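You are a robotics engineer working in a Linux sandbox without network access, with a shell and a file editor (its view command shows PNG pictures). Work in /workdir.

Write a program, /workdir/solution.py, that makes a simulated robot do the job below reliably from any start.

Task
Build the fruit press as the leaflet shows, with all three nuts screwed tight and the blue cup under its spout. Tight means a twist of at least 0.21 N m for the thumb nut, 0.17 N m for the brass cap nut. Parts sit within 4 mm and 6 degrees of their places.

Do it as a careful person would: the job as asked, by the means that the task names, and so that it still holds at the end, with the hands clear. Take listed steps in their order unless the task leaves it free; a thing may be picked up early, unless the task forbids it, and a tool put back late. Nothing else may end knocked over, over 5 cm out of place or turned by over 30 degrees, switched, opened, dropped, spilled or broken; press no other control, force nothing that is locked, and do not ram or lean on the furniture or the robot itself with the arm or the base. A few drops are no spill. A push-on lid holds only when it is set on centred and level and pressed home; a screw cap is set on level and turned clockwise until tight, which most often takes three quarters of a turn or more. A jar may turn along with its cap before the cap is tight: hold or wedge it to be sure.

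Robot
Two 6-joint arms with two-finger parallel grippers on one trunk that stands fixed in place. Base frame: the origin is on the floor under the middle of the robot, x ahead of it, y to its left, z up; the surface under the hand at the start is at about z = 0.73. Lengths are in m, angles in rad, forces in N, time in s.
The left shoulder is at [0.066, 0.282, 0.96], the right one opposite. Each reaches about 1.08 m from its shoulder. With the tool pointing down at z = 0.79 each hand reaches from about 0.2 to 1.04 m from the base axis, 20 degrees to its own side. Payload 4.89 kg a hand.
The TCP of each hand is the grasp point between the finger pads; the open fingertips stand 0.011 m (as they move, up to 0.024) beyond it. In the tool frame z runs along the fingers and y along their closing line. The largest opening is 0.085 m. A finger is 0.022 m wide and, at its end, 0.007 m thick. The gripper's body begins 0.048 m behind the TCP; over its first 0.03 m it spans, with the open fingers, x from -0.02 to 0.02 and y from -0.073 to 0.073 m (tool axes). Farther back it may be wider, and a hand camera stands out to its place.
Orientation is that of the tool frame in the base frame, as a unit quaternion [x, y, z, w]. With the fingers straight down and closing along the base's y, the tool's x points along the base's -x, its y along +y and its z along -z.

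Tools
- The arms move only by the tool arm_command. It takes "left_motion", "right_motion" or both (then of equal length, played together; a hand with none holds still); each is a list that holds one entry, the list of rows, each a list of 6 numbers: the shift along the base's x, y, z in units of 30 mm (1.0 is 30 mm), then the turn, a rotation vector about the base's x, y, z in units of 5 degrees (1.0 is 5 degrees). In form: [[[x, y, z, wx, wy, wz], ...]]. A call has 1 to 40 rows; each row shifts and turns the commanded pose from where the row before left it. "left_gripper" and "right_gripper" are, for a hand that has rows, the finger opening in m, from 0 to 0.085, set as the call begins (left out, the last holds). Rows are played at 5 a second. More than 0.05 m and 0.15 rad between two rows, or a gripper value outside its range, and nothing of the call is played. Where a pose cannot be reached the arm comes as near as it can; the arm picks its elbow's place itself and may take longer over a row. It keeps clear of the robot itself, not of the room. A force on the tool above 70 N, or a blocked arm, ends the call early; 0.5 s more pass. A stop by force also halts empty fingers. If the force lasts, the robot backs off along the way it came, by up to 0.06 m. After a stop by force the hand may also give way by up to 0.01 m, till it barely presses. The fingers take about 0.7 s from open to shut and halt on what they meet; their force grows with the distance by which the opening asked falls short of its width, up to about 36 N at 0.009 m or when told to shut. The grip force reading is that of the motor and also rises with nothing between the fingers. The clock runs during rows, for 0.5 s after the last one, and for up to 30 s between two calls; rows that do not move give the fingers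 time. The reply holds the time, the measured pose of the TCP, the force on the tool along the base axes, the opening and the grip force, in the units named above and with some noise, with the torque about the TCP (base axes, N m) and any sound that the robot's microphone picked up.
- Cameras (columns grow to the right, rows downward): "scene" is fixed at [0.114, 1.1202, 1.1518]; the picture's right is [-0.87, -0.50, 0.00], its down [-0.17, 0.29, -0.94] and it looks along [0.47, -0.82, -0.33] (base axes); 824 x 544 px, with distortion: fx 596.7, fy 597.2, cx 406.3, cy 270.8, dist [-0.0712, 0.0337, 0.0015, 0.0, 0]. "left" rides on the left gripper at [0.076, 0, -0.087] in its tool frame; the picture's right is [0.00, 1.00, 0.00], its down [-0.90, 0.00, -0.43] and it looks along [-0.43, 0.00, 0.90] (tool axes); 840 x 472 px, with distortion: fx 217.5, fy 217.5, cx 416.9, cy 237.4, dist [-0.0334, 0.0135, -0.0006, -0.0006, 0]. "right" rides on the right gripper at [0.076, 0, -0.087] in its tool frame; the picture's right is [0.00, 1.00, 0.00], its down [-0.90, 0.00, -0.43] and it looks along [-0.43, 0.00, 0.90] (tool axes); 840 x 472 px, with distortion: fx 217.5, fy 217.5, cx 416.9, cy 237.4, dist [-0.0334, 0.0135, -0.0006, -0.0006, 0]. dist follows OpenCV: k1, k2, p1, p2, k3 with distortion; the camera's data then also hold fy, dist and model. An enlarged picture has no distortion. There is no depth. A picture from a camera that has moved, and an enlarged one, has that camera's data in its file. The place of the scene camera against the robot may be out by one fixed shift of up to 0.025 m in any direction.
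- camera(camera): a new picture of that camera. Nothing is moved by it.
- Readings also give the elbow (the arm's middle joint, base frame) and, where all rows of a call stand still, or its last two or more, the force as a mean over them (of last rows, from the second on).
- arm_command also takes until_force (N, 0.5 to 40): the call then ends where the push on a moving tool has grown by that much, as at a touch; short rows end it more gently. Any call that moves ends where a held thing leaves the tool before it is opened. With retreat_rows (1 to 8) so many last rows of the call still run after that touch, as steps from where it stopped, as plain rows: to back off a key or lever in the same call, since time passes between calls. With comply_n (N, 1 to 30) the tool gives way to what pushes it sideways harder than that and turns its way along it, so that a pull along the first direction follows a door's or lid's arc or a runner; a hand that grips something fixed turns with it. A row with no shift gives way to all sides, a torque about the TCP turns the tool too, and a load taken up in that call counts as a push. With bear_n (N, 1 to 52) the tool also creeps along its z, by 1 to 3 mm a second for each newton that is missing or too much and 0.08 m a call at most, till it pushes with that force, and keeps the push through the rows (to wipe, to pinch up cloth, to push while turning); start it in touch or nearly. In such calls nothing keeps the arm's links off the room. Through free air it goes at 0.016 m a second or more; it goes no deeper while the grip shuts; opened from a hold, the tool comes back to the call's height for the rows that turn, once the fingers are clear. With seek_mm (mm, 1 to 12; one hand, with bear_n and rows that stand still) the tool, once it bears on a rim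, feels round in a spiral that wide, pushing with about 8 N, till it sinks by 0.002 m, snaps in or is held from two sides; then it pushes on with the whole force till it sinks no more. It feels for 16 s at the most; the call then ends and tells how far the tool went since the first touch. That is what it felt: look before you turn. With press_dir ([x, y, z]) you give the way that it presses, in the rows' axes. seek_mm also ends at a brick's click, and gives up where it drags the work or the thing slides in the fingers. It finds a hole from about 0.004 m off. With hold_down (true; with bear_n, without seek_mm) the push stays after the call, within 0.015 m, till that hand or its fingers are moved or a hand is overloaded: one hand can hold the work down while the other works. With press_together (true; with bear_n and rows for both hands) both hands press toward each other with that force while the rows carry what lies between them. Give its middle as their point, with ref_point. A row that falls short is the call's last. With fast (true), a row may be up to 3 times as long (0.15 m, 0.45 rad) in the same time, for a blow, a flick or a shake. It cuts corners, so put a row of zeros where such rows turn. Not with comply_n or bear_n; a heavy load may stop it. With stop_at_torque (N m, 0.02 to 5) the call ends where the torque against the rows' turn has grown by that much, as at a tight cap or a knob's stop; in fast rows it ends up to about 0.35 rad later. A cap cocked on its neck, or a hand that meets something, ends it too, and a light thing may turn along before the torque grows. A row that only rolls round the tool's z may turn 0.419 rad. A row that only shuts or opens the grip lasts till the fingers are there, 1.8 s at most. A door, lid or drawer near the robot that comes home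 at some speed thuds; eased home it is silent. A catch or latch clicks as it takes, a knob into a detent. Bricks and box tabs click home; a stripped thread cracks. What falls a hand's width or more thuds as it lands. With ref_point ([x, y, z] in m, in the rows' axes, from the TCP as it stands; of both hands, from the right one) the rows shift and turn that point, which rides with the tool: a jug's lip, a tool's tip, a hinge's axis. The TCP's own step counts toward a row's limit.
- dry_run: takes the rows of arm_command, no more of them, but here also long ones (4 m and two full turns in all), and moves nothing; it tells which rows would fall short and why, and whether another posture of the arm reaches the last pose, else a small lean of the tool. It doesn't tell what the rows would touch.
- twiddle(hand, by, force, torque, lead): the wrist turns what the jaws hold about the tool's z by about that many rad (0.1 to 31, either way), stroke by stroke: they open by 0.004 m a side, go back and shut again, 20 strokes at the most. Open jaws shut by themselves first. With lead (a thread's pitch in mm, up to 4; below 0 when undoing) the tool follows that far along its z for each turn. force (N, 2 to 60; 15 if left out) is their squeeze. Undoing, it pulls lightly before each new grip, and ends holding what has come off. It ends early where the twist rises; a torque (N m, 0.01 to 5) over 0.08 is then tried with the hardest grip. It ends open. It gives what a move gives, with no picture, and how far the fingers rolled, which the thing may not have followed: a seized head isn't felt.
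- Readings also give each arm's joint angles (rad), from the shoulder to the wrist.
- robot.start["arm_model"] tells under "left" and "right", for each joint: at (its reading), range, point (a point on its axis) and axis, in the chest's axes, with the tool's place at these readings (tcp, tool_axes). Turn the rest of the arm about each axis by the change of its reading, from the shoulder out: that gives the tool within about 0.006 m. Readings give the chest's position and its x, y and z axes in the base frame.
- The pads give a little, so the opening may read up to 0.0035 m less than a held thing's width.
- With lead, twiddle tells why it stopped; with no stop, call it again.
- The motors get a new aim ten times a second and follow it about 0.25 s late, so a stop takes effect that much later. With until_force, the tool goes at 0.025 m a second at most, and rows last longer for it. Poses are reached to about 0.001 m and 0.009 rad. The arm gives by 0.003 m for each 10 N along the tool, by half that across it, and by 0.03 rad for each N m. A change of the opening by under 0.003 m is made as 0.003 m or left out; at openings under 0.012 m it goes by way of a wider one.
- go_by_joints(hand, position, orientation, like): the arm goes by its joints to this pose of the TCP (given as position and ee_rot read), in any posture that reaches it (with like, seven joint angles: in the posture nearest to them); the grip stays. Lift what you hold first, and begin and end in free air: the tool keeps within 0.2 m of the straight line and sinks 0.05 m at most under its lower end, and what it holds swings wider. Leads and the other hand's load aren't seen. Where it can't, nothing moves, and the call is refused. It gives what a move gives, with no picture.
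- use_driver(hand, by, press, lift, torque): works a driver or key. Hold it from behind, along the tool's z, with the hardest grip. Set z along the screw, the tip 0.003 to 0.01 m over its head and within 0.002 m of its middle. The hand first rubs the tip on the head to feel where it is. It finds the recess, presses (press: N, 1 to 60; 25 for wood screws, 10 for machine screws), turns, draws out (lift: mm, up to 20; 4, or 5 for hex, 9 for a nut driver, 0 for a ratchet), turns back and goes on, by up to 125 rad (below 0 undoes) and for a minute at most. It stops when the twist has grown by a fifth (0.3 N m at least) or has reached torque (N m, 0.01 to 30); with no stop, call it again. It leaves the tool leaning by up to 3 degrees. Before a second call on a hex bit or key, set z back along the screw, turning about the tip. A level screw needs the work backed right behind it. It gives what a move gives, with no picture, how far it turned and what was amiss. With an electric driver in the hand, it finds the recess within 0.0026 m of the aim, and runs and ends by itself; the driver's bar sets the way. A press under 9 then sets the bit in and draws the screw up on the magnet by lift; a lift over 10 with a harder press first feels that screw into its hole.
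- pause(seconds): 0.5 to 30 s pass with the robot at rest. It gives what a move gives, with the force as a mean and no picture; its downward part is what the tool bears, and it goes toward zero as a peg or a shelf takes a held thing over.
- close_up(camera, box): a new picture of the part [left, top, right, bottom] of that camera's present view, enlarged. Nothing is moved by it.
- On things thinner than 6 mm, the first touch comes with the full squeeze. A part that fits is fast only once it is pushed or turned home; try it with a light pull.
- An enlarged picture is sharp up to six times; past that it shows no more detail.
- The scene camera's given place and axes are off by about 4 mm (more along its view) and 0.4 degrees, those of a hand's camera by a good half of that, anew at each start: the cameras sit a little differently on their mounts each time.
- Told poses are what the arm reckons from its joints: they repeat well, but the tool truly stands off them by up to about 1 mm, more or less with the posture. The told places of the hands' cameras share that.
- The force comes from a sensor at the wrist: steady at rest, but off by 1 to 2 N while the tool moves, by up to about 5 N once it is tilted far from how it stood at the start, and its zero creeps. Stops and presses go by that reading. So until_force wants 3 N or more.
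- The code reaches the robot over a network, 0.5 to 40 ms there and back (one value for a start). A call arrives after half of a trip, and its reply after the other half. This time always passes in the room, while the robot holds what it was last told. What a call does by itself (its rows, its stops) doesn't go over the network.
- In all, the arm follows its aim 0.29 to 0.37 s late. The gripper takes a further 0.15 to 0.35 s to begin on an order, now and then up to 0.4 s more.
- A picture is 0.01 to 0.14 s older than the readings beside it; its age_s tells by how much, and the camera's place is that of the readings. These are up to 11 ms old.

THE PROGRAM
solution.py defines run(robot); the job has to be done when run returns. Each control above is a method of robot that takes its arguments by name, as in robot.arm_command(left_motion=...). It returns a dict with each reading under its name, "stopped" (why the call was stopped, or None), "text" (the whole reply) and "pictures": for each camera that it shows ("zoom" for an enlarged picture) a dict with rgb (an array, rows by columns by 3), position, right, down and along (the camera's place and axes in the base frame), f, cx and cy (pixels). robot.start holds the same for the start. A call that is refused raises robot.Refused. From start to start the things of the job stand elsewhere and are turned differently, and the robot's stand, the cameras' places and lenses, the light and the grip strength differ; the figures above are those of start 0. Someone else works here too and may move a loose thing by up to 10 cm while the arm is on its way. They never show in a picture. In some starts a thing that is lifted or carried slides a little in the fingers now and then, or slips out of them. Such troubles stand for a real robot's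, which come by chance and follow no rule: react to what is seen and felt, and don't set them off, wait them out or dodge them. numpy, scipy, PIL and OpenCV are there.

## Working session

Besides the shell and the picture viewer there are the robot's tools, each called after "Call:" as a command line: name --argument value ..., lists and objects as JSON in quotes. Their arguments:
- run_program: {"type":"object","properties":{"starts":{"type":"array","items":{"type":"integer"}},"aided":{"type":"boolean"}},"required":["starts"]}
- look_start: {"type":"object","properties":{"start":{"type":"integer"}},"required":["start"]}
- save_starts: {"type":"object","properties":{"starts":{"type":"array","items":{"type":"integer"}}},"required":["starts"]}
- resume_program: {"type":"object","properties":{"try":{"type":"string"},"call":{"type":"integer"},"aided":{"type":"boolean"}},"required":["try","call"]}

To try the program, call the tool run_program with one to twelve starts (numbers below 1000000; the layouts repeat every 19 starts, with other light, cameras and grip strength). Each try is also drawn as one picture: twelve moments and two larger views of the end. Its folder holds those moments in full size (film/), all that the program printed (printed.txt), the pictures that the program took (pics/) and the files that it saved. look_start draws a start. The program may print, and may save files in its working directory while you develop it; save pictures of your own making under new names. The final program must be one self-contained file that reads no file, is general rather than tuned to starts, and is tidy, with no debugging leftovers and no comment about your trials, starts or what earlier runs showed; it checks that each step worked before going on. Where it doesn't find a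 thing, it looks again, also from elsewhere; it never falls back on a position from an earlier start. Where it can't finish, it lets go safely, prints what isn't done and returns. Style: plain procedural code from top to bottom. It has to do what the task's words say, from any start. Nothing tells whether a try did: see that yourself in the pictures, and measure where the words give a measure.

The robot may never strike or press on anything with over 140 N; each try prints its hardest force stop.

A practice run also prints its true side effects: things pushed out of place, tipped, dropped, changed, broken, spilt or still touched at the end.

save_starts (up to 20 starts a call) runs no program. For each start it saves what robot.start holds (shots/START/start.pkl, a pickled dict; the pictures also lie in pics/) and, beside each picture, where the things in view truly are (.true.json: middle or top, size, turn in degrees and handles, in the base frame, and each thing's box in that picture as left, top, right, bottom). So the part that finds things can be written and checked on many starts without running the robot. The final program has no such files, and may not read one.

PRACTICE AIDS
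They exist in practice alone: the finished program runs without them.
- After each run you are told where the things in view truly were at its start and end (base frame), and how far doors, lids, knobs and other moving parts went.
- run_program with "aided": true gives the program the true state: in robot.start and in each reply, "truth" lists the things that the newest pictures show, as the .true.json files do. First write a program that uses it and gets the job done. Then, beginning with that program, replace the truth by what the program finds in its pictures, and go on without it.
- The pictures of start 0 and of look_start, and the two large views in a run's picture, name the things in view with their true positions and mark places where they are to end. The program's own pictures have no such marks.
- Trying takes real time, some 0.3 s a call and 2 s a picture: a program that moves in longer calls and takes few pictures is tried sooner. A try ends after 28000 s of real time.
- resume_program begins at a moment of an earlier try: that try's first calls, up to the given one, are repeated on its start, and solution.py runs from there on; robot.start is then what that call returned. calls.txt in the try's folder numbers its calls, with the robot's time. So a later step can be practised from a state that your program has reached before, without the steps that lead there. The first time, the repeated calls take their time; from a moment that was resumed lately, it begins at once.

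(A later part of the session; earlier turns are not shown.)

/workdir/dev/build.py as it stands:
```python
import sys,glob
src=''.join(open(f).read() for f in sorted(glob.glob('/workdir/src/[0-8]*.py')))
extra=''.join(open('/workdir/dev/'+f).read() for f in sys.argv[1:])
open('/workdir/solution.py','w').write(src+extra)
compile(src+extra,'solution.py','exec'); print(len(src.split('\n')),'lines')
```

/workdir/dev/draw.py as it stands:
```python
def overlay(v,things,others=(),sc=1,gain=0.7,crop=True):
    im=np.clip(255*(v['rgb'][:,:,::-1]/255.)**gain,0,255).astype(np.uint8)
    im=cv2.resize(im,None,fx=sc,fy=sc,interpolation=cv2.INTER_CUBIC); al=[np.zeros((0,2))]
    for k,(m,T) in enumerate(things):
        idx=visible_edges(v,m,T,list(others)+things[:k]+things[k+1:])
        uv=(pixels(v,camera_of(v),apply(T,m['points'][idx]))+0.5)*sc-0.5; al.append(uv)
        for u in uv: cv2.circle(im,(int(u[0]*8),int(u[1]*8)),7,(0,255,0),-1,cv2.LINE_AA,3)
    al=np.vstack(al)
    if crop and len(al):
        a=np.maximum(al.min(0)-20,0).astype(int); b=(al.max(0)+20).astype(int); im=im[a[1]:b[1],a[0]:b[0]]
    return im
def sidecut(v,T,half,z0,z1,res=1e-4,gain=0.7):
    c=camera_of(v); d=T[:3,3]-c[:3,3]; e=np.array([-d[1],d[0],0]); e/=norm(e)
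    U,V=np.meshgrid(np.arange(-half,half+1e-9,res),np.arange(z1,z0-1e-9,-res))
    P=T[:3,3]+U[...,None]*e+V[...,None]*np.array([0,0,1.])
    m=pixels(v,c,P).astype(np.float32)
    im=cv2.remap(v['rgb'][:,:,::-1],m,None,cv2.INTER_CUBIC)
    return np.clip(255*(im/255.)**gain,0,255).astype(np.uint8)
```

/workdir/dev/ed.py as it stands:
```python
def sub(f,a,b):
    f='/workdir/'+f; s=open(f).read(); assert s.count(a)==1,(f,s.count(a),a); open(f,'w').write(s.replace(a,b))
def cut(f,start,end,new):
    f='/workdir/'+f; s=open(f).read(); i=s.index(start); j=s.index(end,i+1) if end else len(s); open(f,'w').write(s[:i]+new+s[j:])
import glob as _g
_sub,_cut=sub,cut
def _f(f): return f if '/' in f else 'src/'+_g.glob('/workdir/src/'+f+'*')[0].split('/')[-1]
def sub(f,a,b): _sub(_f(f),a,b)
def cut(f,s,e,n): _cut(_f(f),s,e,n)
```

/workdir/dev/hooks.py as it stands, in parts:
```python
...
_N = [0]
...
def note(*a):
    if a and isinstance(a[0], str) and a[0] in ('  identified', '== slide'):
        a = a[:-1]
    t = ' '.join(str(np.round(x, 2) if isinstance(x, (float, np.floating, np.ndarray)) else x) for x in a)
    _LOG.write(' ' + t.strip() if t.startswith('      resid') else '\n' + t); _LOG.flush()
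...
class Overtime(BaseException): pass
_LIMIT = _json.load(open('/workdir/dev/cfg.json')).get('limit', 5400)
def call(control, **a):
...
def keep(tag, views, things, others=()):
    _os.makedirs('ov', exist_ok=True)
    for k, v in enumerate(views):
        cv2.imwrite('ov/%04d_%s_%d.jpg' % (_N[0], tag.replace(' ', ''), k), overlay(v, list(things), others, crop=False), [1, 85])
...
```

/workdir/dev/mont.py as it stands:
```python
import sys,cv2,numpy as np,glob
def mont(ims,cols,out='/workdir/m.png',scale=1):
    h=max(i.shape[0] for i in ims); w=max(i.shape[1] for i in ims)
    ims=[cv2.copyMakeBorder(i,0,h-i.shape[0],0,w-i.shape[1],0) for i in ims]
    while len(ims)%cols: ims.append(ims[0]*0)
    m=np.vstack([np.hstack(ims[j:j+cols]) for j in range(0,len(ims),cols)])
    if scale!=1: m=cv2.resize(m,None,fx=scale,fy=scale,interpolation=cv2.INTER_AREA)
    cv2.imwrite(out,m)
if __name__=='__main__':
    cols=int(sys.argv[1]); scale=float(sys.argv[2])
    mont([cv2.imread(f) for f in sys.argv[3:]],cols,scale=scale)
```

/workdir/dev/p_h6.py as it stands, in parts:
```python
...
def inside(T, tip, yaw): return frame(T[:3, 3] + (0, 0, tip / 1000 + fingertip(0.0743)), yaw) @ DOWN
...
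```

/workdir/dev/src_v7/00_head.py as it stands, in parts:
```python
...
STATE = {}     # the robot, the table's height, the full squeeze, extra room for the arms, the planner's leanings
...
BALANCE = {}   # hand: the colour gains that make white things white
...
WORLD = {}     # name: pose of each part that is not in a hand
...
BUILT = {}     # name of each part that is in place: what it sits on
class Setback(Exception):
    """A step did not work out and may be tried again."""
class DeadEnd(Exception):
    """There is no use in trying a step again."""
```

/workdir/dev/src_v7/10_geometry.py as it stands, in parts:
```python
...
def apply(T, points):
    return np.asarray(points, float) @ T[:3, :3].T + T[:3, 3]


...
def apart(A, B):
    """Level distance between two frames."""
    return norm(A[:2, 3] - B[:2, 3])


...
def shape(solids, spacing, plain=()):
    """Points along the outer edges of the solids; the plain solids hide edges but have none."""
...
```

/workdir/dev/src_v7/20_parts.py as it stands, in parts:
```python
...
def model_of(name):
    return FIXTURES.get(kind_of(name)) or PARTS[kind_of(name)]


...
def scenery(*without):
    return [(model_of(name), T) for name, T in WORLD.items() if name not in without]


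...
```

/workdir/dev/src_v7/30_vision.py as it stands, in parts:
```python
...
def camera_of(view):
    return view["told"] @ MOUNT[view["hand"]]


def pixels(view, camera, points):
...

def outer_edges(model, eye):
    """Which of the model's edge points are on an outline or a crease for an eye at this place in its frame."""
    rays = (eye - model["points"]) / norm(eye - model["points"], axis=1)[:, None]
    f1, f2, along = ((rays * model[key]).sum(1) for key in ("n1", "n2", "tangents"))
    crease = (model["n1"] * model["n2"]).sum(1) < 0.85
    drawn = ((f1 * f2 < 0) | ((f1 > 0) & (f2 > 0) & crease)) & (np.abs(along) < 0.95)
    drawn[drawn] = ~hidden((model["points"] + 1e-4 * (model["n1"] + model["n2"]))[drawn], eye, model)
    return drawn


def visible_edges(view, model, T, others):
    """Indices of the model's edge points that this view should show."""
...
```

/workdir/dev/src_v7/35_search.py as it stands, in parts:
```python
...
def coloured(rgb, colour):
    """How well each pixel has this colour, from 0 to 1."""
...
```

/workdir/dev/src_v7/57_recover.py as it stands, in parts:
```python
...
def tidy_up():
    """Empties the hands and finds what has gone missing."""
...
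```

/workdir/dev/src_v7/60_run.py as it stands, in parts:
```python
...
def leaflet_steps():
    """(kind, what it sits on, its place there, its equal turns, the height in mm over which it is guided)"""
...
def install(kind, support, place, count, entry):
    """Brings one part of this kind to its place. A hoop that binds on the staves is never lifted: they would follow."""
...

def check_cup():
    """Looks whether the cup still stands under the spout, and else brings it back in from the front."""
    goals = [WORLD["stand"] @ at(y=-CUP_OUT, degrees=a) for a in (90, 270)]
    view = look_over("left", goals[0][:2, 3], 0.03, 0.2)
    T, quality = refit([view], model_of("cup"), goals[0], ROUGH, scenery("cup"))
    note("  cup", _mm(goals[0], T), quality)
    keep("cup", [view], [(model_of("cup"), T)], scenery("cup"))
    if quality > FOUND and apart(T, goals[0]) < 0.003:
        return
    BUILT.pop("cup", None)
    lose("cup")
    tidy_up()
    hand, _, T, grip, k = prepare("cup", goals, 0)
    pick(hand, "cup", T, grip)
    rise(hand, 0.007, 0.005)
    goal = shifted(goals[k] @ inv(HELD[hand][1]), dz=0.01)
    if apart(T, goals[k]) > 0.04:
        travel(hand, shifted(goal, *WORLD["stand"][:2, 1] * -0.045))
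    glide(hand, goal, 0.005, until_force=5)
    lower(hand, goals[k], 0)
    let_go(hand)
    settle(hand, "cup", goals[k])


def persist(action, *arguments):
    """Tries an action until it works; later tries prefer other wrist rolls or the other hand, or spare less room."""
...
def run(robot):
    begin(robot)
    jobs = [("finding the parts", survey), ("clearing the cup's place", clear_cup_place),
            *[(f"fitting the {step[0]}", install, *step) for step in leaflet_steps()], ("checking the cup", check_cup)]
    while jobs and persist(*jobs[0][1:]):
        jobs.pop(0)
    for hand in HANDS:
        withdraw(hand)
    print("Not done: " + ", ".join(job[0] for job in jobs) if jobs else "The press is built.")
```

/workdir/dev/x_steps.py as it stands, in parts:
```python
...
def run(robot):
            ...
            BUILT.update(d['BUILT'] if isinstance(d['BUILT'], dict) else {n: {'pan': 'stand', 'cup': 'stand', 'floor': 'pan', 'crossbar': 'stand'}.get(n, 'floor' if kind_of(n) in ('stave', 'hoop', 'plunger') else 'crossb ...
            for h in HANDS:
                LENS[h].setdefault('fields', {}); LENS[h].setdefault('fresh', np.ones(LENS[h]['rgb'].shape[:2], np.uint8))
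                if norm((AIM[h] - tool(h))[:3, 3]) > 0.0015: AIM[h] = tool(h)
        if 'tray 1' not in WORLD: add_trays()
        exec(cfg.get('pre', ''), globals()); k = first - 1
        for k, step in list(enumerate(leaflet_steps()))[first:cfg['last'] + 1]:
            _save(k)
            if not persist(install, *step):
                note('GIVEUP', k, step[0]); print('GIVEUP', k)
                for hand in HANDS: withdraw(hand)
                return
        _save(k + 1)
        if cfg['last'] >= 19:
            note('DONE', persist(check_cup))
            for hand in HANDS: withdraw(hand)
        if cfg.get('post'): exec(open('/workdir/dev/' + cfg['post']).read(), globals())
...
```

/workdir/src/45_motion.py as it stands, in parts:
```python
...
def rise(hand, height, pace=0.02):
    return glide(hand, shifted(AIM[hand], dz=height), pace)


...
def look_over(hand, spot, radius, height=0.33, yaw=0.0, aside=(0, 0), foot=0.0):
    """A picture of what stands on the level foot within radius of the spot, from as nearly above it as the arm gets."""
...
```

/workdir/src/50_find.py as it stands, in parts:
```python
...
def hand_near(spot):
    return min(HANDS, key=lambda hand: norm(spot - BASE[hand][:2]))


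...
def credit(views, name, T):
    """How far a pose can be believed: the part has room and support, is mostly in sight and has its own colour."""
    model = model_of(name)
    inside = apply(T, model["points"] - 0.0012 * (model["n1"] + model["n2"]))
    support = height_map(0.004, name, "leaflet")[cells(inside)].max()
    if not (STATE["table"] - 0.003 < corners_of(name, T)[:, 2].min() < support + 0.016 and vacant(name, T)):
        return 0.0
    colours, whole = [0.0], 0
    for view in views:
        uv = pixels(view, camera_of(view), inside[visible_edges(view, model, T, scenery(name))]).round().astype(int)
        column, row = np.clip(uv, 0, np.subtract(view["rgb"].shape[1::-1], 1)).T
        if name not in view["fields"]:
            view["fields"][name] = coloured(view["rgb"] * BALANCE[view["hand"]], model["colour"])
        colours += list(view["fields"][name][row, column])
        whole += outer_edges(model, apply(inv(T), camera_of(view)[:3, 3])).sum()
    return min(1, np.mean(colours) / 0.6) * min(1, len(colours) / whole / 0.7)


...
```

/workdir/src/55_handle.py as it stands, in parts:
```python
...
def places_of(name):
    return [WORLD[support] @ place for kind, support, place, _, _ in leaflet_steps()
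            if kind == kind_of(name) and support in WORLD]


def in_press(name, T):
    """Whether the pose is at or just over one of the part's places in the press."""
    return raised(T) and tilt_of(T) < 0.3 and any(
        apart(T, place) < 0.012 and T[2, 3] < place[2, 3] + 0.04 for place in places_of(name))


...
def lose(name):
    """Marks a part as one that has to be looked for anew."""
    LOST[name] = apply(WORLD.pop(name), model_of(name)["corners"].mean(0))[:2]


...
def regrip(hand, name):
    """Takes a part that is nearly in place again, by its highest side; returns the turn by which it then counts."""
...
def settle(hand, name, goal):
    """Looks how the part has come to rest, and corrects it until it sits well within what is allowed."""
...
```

```bash
cd /workdir; cat > /tmp/e2.py <<'EOF'
import sys; sys.path.insert(0,'/workdir/dev')
from ed import *
sub('60_run','''def check_cup():''','''def empty_slots(hand):
    """The steps for those slots where a look straight down into the basket shows no wood."""
    view = look_over(hand, WORLD["floor"][:2, 3], 0.055, 0.17, aside=(0.031, 0), foot=0.11)
    wood = coloured(view["rgb"] * BALANCE[hand], "wood")
    points = np.array(list(product((-0.006, 0, 0.006), [0], np.linspace(0.025, 0.06, 6))))
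    steps = [step for step in leaflet_steps() if step[0] == "stave"]
    shares = [at_points(view, wood, apply(WORLD["floor"] @ step[2], points)).mean() for step in steps]
    note("  slots", np.array(shares))
    keep("slots", [view], [(model_of("floor"), WORLD["floor"])], scenery("floor"))
    return [step for step, share in zip(steps, shares) if share < 0.3]


def check_basket():
    """Makes sure that the hoop sits well on all ten staves. For a stave that has left its slot, it comes off again."""
    hand = hand_near(WORLD["floor"][:2, 3])
    for _ in range(4):
        gaps = empty_slots(hand)
        if not gaps and "hoop" in BUILT:
            return settle(hand, "hoop", places_of("hoop")[0])
        for step, name in product(gaps, list(BUILT)):
            if name in BUILT and apart(WORLD[name], WORLD["floor"] @ step[2]) < 0.012:
                del BUILT[name]
                lose(name)
        if gaps and in_press("hoop", WORLD["hoop"]):
            BUILT.pop("hoop", None)
            regrip(hand, "hoop")
            rise(hand, 0.03, 0.004)
        tidy_up()
        for step in gaps or [step for step in leaflet_steps() if step[0] == "hoop"]:
            install(*step)
    raise Setback("the basket is not whole")


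def check_cup():''')
sub('60_run','''    jobs = [("finding the parts", survey), ("clearing the cup's place", clear_cup_place),
            *[(f"fitting the {step[0]}", install, *step) for step in leaflet_steps()], ("checking the cup", check_cup)]
''','''    jobs = [("finding the parts", survey), ("clearing the cup's place", clear_cup_place)]
    for step in leaflet_steps():
        jobs.append((f"fitting the {step[0]}", install, *step))
        if step[0] in ("hoop", "plunger"):
            jobs.append(("checking the basket", check_basket))
    jobs.append(("checking the cup", check_cup))
''')
sub('30_vision','''def outer_edges(model, eye):''','''def at_points(view, field, points):
    """The values of a field, as large as the view's picture, where these points show in it."""
    uv = pixels(view, camera_of(view), points).round().astype(int)
    column, row = np.clip(uv, 0, np.subtract(field.shape[::-1], 1)).T
    return field[row, column]


def outer_edges(model, eye):''')
sub('50_find','''        uv = pixels(view, camera_of(view), inside[visible_edges(view, model, T, scenery(name))]).round().astype(int)
        column, row = np.clip(uv, 0, np.subtract(view["rgb"].shape[1::-1], 1)).T
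''','')
sub('50_find','''        colours += list(view["fields"][name][row, column])
''','''        colours += list(at_points(view, view["fields"][name], inside[visible_edges(view, model, T, scenery(name))]))
''')
sub('dev/x_steps.py','''            if not persist(install, *step):''','''            if not (persist(install, *step) and (k not in (13, 14) or persist(check_basket))):''')
EOF
python /tmp/e2.py; python dev/build.py hooks.py x_steps.py; grep -n "stand\|hoop" runs/063_start63/calls.txt | head -3; sed -n '404,410p' runs/063_start63/calls.txt | cut -c1-160; grep -n "truth placed" -B6 -A3 runs/063_start63/log.txt | cut -c1-150 | tail -12
```

```text
2028 lines
404 684.7 s arm_command
405 684.7 s close_up
406 687.2 s arm_command
407 687.2 s close_up
408 687.6 s camera
409 690.0 s arm_command
410 691.0 s arm_command
46-    #344 567s arm l n=4 {'until_force': 4} [0.6165, 0.2018, 0.912] F [0.8, 0.6, 3.6] w 0.0683 0.4 
--
109-    #403 683s arm l n=2 {'left_gripper': 0.069} [0.6151, 0.2006, 0.9114] F [-0.4, 1.0, 7.6] w 0.0694 1.1 
110-    #404 685s arm l n=4  [0.6148, 0.2005, 0.9332] F [0.3, 0.3, 0.6] w 0.069 0.1 
111-    #406 687s arm l n=9  [0.6189, 0.2712, 1.033] F [-0.1, 0.0, 0.7] w 0.069 0.1 
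112-  measured hoop [0.1 1.6 0.5 | -0.2 -0.3 0.0] 0.76 z 151.48
113-  levelled [0.1 1.7 0.6 | 0.0 0.0 -0.0] 0.74
114-  misfit hoop 0.44
115:truth placed H [0. 2. 0.] tilt 0 [0.881, 0.901] 50.0/0 49.3/1 48.4/3 49.4/1 50.0/0 50.2/0 49.6/0 49.6/1 227.2/90! 49.4/0
116-    #409 690s arm l n=8  [0.6152, 0.2022, 0.9352] F [0.4, 1.2, 1.0] w 0.069 0.0 
117-    #410 691s arm l n=2  [0.6148, 0.2023, 0.9177] F [0.0, 0.7, 1.2] w 0.069 0.1 
118-    #411 692s arm l n=4 {'until_force': 4} [0.6146, 0.2026, 0.9115] F [-0.2, 0.8, 4.6] w 0.069 0.8 
```

```bash
cd /workdir; cat > dev/p_h8.py <<'EOF'
STATE.update(roll=0, leftward=2, margin=0.002)
_N[0] = 408
WORLD['hoop'] = places_of('hoop')[0]; BUILT['hoop'] = 'stand'
note('RESULT', persist(check_basket))
note('RESULT', persist(install, *leaflet_steps()[14]))
note('RESULT', persist(check_basket))
EOF
echo '{"first":13,"last":12,"from":"044_start63","post":"p_h8.py","limit":1500}' > dev/cfg.json
```

```text
(no output)
```

Call:
resume_program --try "063_start63" --call 408

```text
start 63: the program ran to its end; ended at 1523 s after 150 calls; force stops 0; side effects: none; picture: runs/064_start63/film.png
truly, at the start (base frame, m): fruit press stand middle [0.615, 0.201, 0.846], turned -90.0 degrees; tasting cup middle [0.447, 0.489, 0.762], turned 84.0 degrees; juice pan middle [0.662, 0.583, 0.746], turned -90.0 degrees; basket floor middle [0.492, 0.603, 0.745], turned -90.0 degrees; wooden stave middle [0.471, -0.031, 0.779], turned -93.0 degrees; wooden stave middle [0.468, -0.087, 0.779], turned -93.0 degrees; wooden stave middle [0.465, -0.143, 0.779], turned -93.0 degrees; wooden stave middle [0.462, -0.199, 0.779], turned -93.0 degrees; wooden stave middle [0.459, -0.255, 0.779], turned -93.0 degrees; wooden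 stave middle [0.541, -0.035, 0.779], turned -93.0 degrees; wooden stave middle [0.538, -0.091, 0.779], turned -93.0 degrees; wooden stave middle [0.535, -0.147, 0.779], turned -93.0 degrees; wooden stave middle [0.532, -0.203, 0.779], turned -93.0 degrees; wooden stave middle [0.529, -0.259, 0.779], turned -93.0 degrees; basket hoop middle [0.565, 0.427, 0.745], turned -90.0 degrees; press plunger middle [0.707, 0.42, 0.78], turned -90.0 degrees
truly, at the end (base frame, m): fruit press stand middle [0.615, 0.201, 0.846], turned -90.0 degrees; tasting cup middle [0.49, 0.201, 0.757], turned 54.0 degrees; juice pan middle [0.594, 0.2, 0.811], turned -90.0 degrees; basket floor middle [0.615, 0.2, 0.814], turned 162.0 degrees; wooden stave middle [0.609, 0.449, 0.779], turned -63.0 degrees; wooden stave middle [0.656, 0.17, 0.853], turned 53.0 degrees; wooden stave middle [0.63, 0.152, 0.853], turned 16.0 degrees; wooden stave middle [0.599, 0.247, 0.853], turned 18.0 degrees; wooden stave middle [0.492, 0.391, 0.747], turned -74.0 degrees; wooden stave middle [0.656, 0.229, 0.853], turned -54.0 degrees; wooden stave middle [0.631, 0.247, 0.853], turned -18.0 degrees; wooden stave middle [0.6, 0.152, 0.853], turned -19.0 degrees; wooden stave middle [0.575, 0.229, 0.853], turned 54.0 degrees; wooden stave middle [0.565, 0.199, 0.853], turned -90.0 degrees; basket hoop middle [0.576, 0.432, 0.784], turned -110.0 degrees; press plunger middle [0.707, 0.42, 0.78], turned -90.0 degrees
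Setback: the hoop is not in the fingers any more.
```

```bash
cd /workdir; cat runs/064_start63/log.txt | cut -c1-200 | grep -v "^    #.*n=[0-9]*  \[" | head -90; ls runs/064_start63/ov | head -50
```

```text
STEP 13 after call 307 real 160
    #410 691s arm l n=2 {'left_gripper': 0.085} [0.6919, 0.2011, 1.0104] F [0.4, 0.7, 1.1] w 0.085 0.0 
  slots [1. 1. 1. 1. 1. 1. 1. 1. 0. 1.]
    #412 693s arm l n=2 {'left_gripper': 0.069} [0.6919, 0.2011, 1.0104] F [0.5, 1.0, 1.0] w 0.069 0.0 
    #415 698s arm l n=4 {'until_force': 4} [0.6151, 0.201, 0.9117] F [0.1, 0.7, 3.2] w 0.069 0.7 
  at grip [-0.2 -0.1 0.9 | 0.1 0.1 -0.1]
    #416 699s arm l n=2 {'left_gripper': 0.085} [0.615, 0.2011, 0.9101] F [0.3, 0.8, 0.0] w 0.0854 0.1 
  hold [0.6 -0.2 0.3 | 0.0 -0.0 -0.0] 0.05 0.06 0.07
SETBACK the hoop is not in the fingers any more call 419
  identified stave 5 0.10 t1 0.07 t4 0.00 t1
    #434 793s arm r n=2 {'right_gripper': 0.085} [0.6223, -0.0485, 1.0302] F [-0.4, 0.3, 0.0] w 0.085 0.1 
  identified stave 5 0.09 t61 0.09 t40 0.09 t47
  identified stave 5 0.81 t90 0.81 t90
  found again stave 5 [534.68 382.74 747.27] 90.19
  identified hoop 0.50 t44 0.35 t137
  found again hoop [582.62 434.7  777.3 ] 43.79
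  slots [0.   1.   1.   1.   1.   1.   1.   1.   0.01 1.  ]
  identified stave 9 0.28 t90 0.28 t90 0.24 t90
  identified stave 9 0.13 t90 0.10 t19 0.00 t80
  identified stave 9 0.28 t90 0.28 t90 0.00 t91
  identified stave 9 0.08 t102 0.07 t25
  identified stave 9 0.15 t54 0.12 t29 0.10 t111
FAIL Traceback (most recent call last):
  File "solution.py", line 2106, in run
    if cfg.get('post'): exec(open('/workdir/dev/' + cfg['post']).read(), globals())
                        ~~~~^^^^^^^^^^^^^^^^^^^^^^^^^^^^^^^^^^^^^^^^^^^^^^^^^^^^^^^
  File "<string>", line 4, in <module>
  File "solution.py", line 1994, in persist
    action(*arguments)
    ~~~~~~^^^^^^^^^^^^
  File "solution.py", line 1957, in check_basket
    tidy_up()
    ~~~~~~~^^
  File "solution.py", line 1859, in tidy_up
    recover(name, spot)
    ~~~~~~~^^^^^^^^^^^^
  File "solution.py", line 1135, in recover
    best = max(best, look_for(name, spot, under), key=lambda match: match[0])
                     ~~~~~~~~^^^^^^^^^^^^^^^^^^^
  File "solution.py", line 1107, in look_for
    views = views_of(middle, size + 0.01, 0.1 + size, foot, out)
  File "solution.py", line 1086, in views_of
    return [look_over(hand_near(spot), spot, radius, height, yaw, aside, foot) for aside in asides]
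            ~~~~~~~~~^^^^^^^^^^^^^^^^^^^^^^^^^^^^^^^^^^^^^^^^^^^^^^^^^^^^^^^^^
  File "solution.py", line 940, in look_over
    travel(hand, T, None if hand in HELD else OPEN)
    ~~~~~~^^^^^^^^^^^^^^^^^^^^^^^^^^^^^^^^^^^^^^^^^
  File "solution.py", line 883, in travel
    stopped = play(hand, rows)
  File "solution.py", line 831, in play
    stopped = call("arm_command", **{hand + "_motion": [rows[k:k + 40]]}, **options)["stopped"]
              ~~~~^^^^^^^^^^^^^^^^^^^^^^^^^^^^^^^^^^^^^^^^^^^^^^^^^^^^^^^^^^^^^^^^^^
  File "solution.py", line 2046, in call
    if _time.time() - _T0 > _LIMIT: raise Overtime()
                                    ^^^^^^^^^^^^^^^^
<run_path>.Overtime
0411_slots_0.jpg
0425_widestave5_0.jpg
0425_widestave5_1.jpg
0425_widestave5_2.jpg
0431_closestave5_0.jpg
0431_closestave5_1.jpg
0431_closestave5_2.jpg
0439_widestave5_0.jpg
0439_widestave5_1.jpg
0439_widestave5_2.jpg
0446_closestave5_0.jpg
0446_closestave5_1.jpg
0446_closestave5_2.jpg
0452_widestave5_0.jpg
0452_widestave5_1.jpg
0452_widestave5_2.jpg
0458_closestave5_0.jpg
0458_closestave5_1.jpg
0458_closestave5_2.jpg
0464_widehoop_0.jpg
0464_widehoop_1.jpg
0464_widehoop_2.jpg
0470_closehoop_0.jpg
0470_closehoop_1.jpg
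0470_closehoop_2.jpg
0472_slots_0.jpg
0478_widestave9_0.jpg
0478_widestave9_1.jpg
0478_widestave9_2.jpg
0484_widestave9_0.jpg
0484_widestave9_1.jpg
0484_widestave9_2.jpg
0490_closestave9_0.jpg
0490_closestave9_1.jpg
0490_closestave9_2.jpg
0497_widestave9_0.jpg
0497_widestave9_1.jpg
0497_widestave9_2.jpg
0504_closestave9_0.jpg
0504_closestave9_1.jpg
0504_closestave9_2.jpg
0510_widestave9_0.jpg
0510_widestave9_1.jpg
0510_widestave9_2.jpg
0516_closestave9_0.jpg
0516_closestave9_1.jpg
0516_closestave9_2.jpg
0522_widestave9_0.jpg
0522_widestave9_1.jpg
0522_widestave9_2.jpg
```

```bash
cd /workdir; ls runs/064_start63/pics | head -8; sed -n '1,16p' runs/064_start63/log.txt | cut -c1-170; python dev/mont.py 2 0.9 runs/064_start63/ov/0411_slots_0.jpg runs/064_start63/ov/0470_closehoop_0.jpg runs/064_start63/ov/0470_closehoop_1.jpg runs/064_start63/ov/0472_slots_0.jpg
```

```text
455_left.json
455_left.png
458_zoom.json
458_zoom.png
466_zoom.json
466_zoom.png
468_zoom.json
468_zoom.png

STEP 13 after call 307 real 160
    #409 690s arm l n=7  [0.6919, 0.201, 1.0103] F [0.3, 0.8, 0.8] w 0.069 0.0 
    #410 691s arm l n=2 {'left_gripper': 0.085} [0.6919, 0.2011, 1.0104] F [0.4, 0.7, 1.1] w 0.085 0.0 
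  slots [1. 1. 1. 1. 1. 1. 1. 1. 0. 1.]
    #412 693s arm l n=2 {'left_gripper': 0.069} [0.6919, 0.2011, 1.0104] F [0.5, 1.0, 1.0] w 0.069 0.0 
    #413 695s arm l n=8  [0.6153, 0.201, 0.9335] F [0.5, 0.9, 1.3] w 0.069 0.1 
    #414 696s arm l n=2  [0.615, 0.2012, 0.916] F [0.6, 0.6, 1.4] w 0.069 0.0 
    #415 698s arm l n=4 {'until_force': 4} [0.6151, 0.201, 0.9117] F [0.1, 0.7, 3.2] w 0.069 0.7 
  at grip [-0.2 -0.1 0.9 | 0.1 0.1 -0.1]
    #416 699s arm l n=2 {'left_gripper': 0.085} [0.615, 0.2011, 0.9101] F [0.3, 0.8, 0.0] w 0.0854 0.1 
    #417 701s arm l n=9  [0.6154, 0.2011, 0.9409] F [-0.1, 0.3, -1.2] w 0.0854 0.0 
    #418 706s arm l n=20  [0.5647, 0.4273, 0.8094] F [0.4, 0.4, 1.0] w 0.085 0.0  heard: thud
  hold [0.6 -0.2 0.3 | 0.0 -0.0 -0.0] 0.05 0.06 0.07
SETBACK the hoop is not in the fingers any more call 419
    #420 710s arm l n=18  [0.6221, 0.1722, 1.0295] F [0.2, 1.2, 0.7] w 0.085 0.0 
```

View /workdir/m.png

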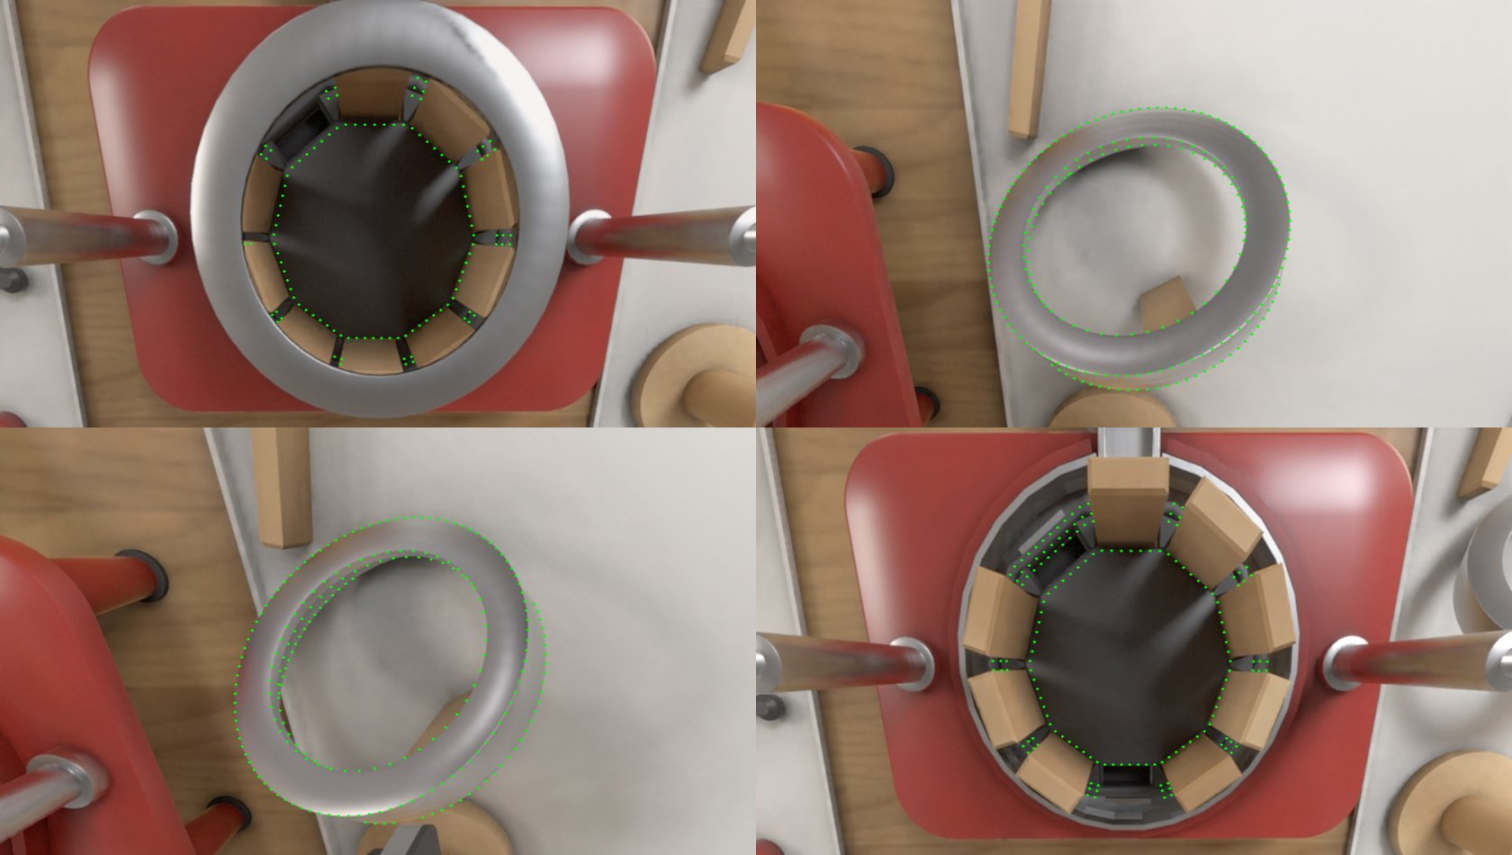

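```bash
cd /workdir; cat > /tmp/e3.py <<'EOF'
import sys; sys.path.insert(0,'/workdir/dev')
from ed import *
cut('60_run','def check_basket():','def check_cup():','''def check_basket():
    """Makes sure that all ten staves stand in their slots and that the hoop, once it is on, still sits well."""
    hand = hand_near(WORLD["floor"][:2, 3])
    for step in empty_slots(hand):
        if "hoop" in BUILT:
            raise DeadEnd("a stave has left its slot under the hoop")
        for name in [name for name in BUILT if apart(WORLD[name], WORLD["floor"] @ step[2]) < 0.012]:
            del BUILT[name]
            lose(name)
        tidy_up()
        install(*step)
    if "hoop" in BUILT:
        settle(hand, "hoop", places_of("hoop")[0])


''')
sub('60_run','''        jobs.append((f"fitting the {step[0]}", install, *step))
        if step[0] in ("hoop", "plunger"):
            jobs.append(("checking the basket", check_basket))
''','''        if step[0] in ("hoop", "plunger", "crossbar"):
            jobs.append(("checking the basket", check_basket))
        jobs.append((f"fitting the {step[0]}", install, *step))
''')
sub('dev/x_steps.py','''            if not (persist(install, *step) and (k not in (13, 14) or persist(check_basket))):''','''            if not ((k not in (13, 14, 15) or persist(check_basket)) and persist(install, *step)):''')
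EOF
python /tmp/e3.py; python dev/build.py hooks.py x_steps.py; echo '{"first":0,"last":19,"from":""}' > dev/cfg.json; sed -n '/^def empty_slots/,/^def check_cup/p' src/60_run.py
```

```text
2022 lines
def empty_slots(hand):
    """The steps for those slots where a look straight down into the basket shows no wood."""
    view = look_over(hand, WORLD["floor"][:2, 3], 0.055, 0.17, aside=(0.031, 0), foot=0.11)
    wood = coloured(view["rgb"] * BALANCE[hand], "wood")
    points = np.array(list(product((-0.006, 0, 0.006), [0], np.linspace(0.025, 0.06, 6))))
    steps = [step for step in leaflet_steps() if step[0] == "stave"]
    shares = [at_points(view, wood, apply(WORLD["floor"] @ step[2], points)).mean() for step in steps]
    note("  slots", np.array(shares))
    keep("slots", [view], [(model_of("floor"), WORLD["floor"])], scenery("floor"))
    return [step for step, share in zip(steps, shares) if share < 0.3]


def check_basket():
    """Makes sure that all ten staves stand in their slots and that the hoop, once it is on, still sits well."""
    hand = hand_near(WORLD["floor"][:2, 3])
    for step in empty_slots(hand):
        if "hoop" in BUILT:
            raise DeadEnd("a stave has left its slot under the hoop")
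        for name in [name for name in BUILT if apart(WORLD[name], WORLD["floor"] @ step[2]) < 0.012]:
            del BUILT[name]
            lose(name)
        tidy_up()
        install(*step)
    if "hoop" in BUILT:
        settle(hand, "hoop", places_of("hoop")[0])


def check_cup():
```

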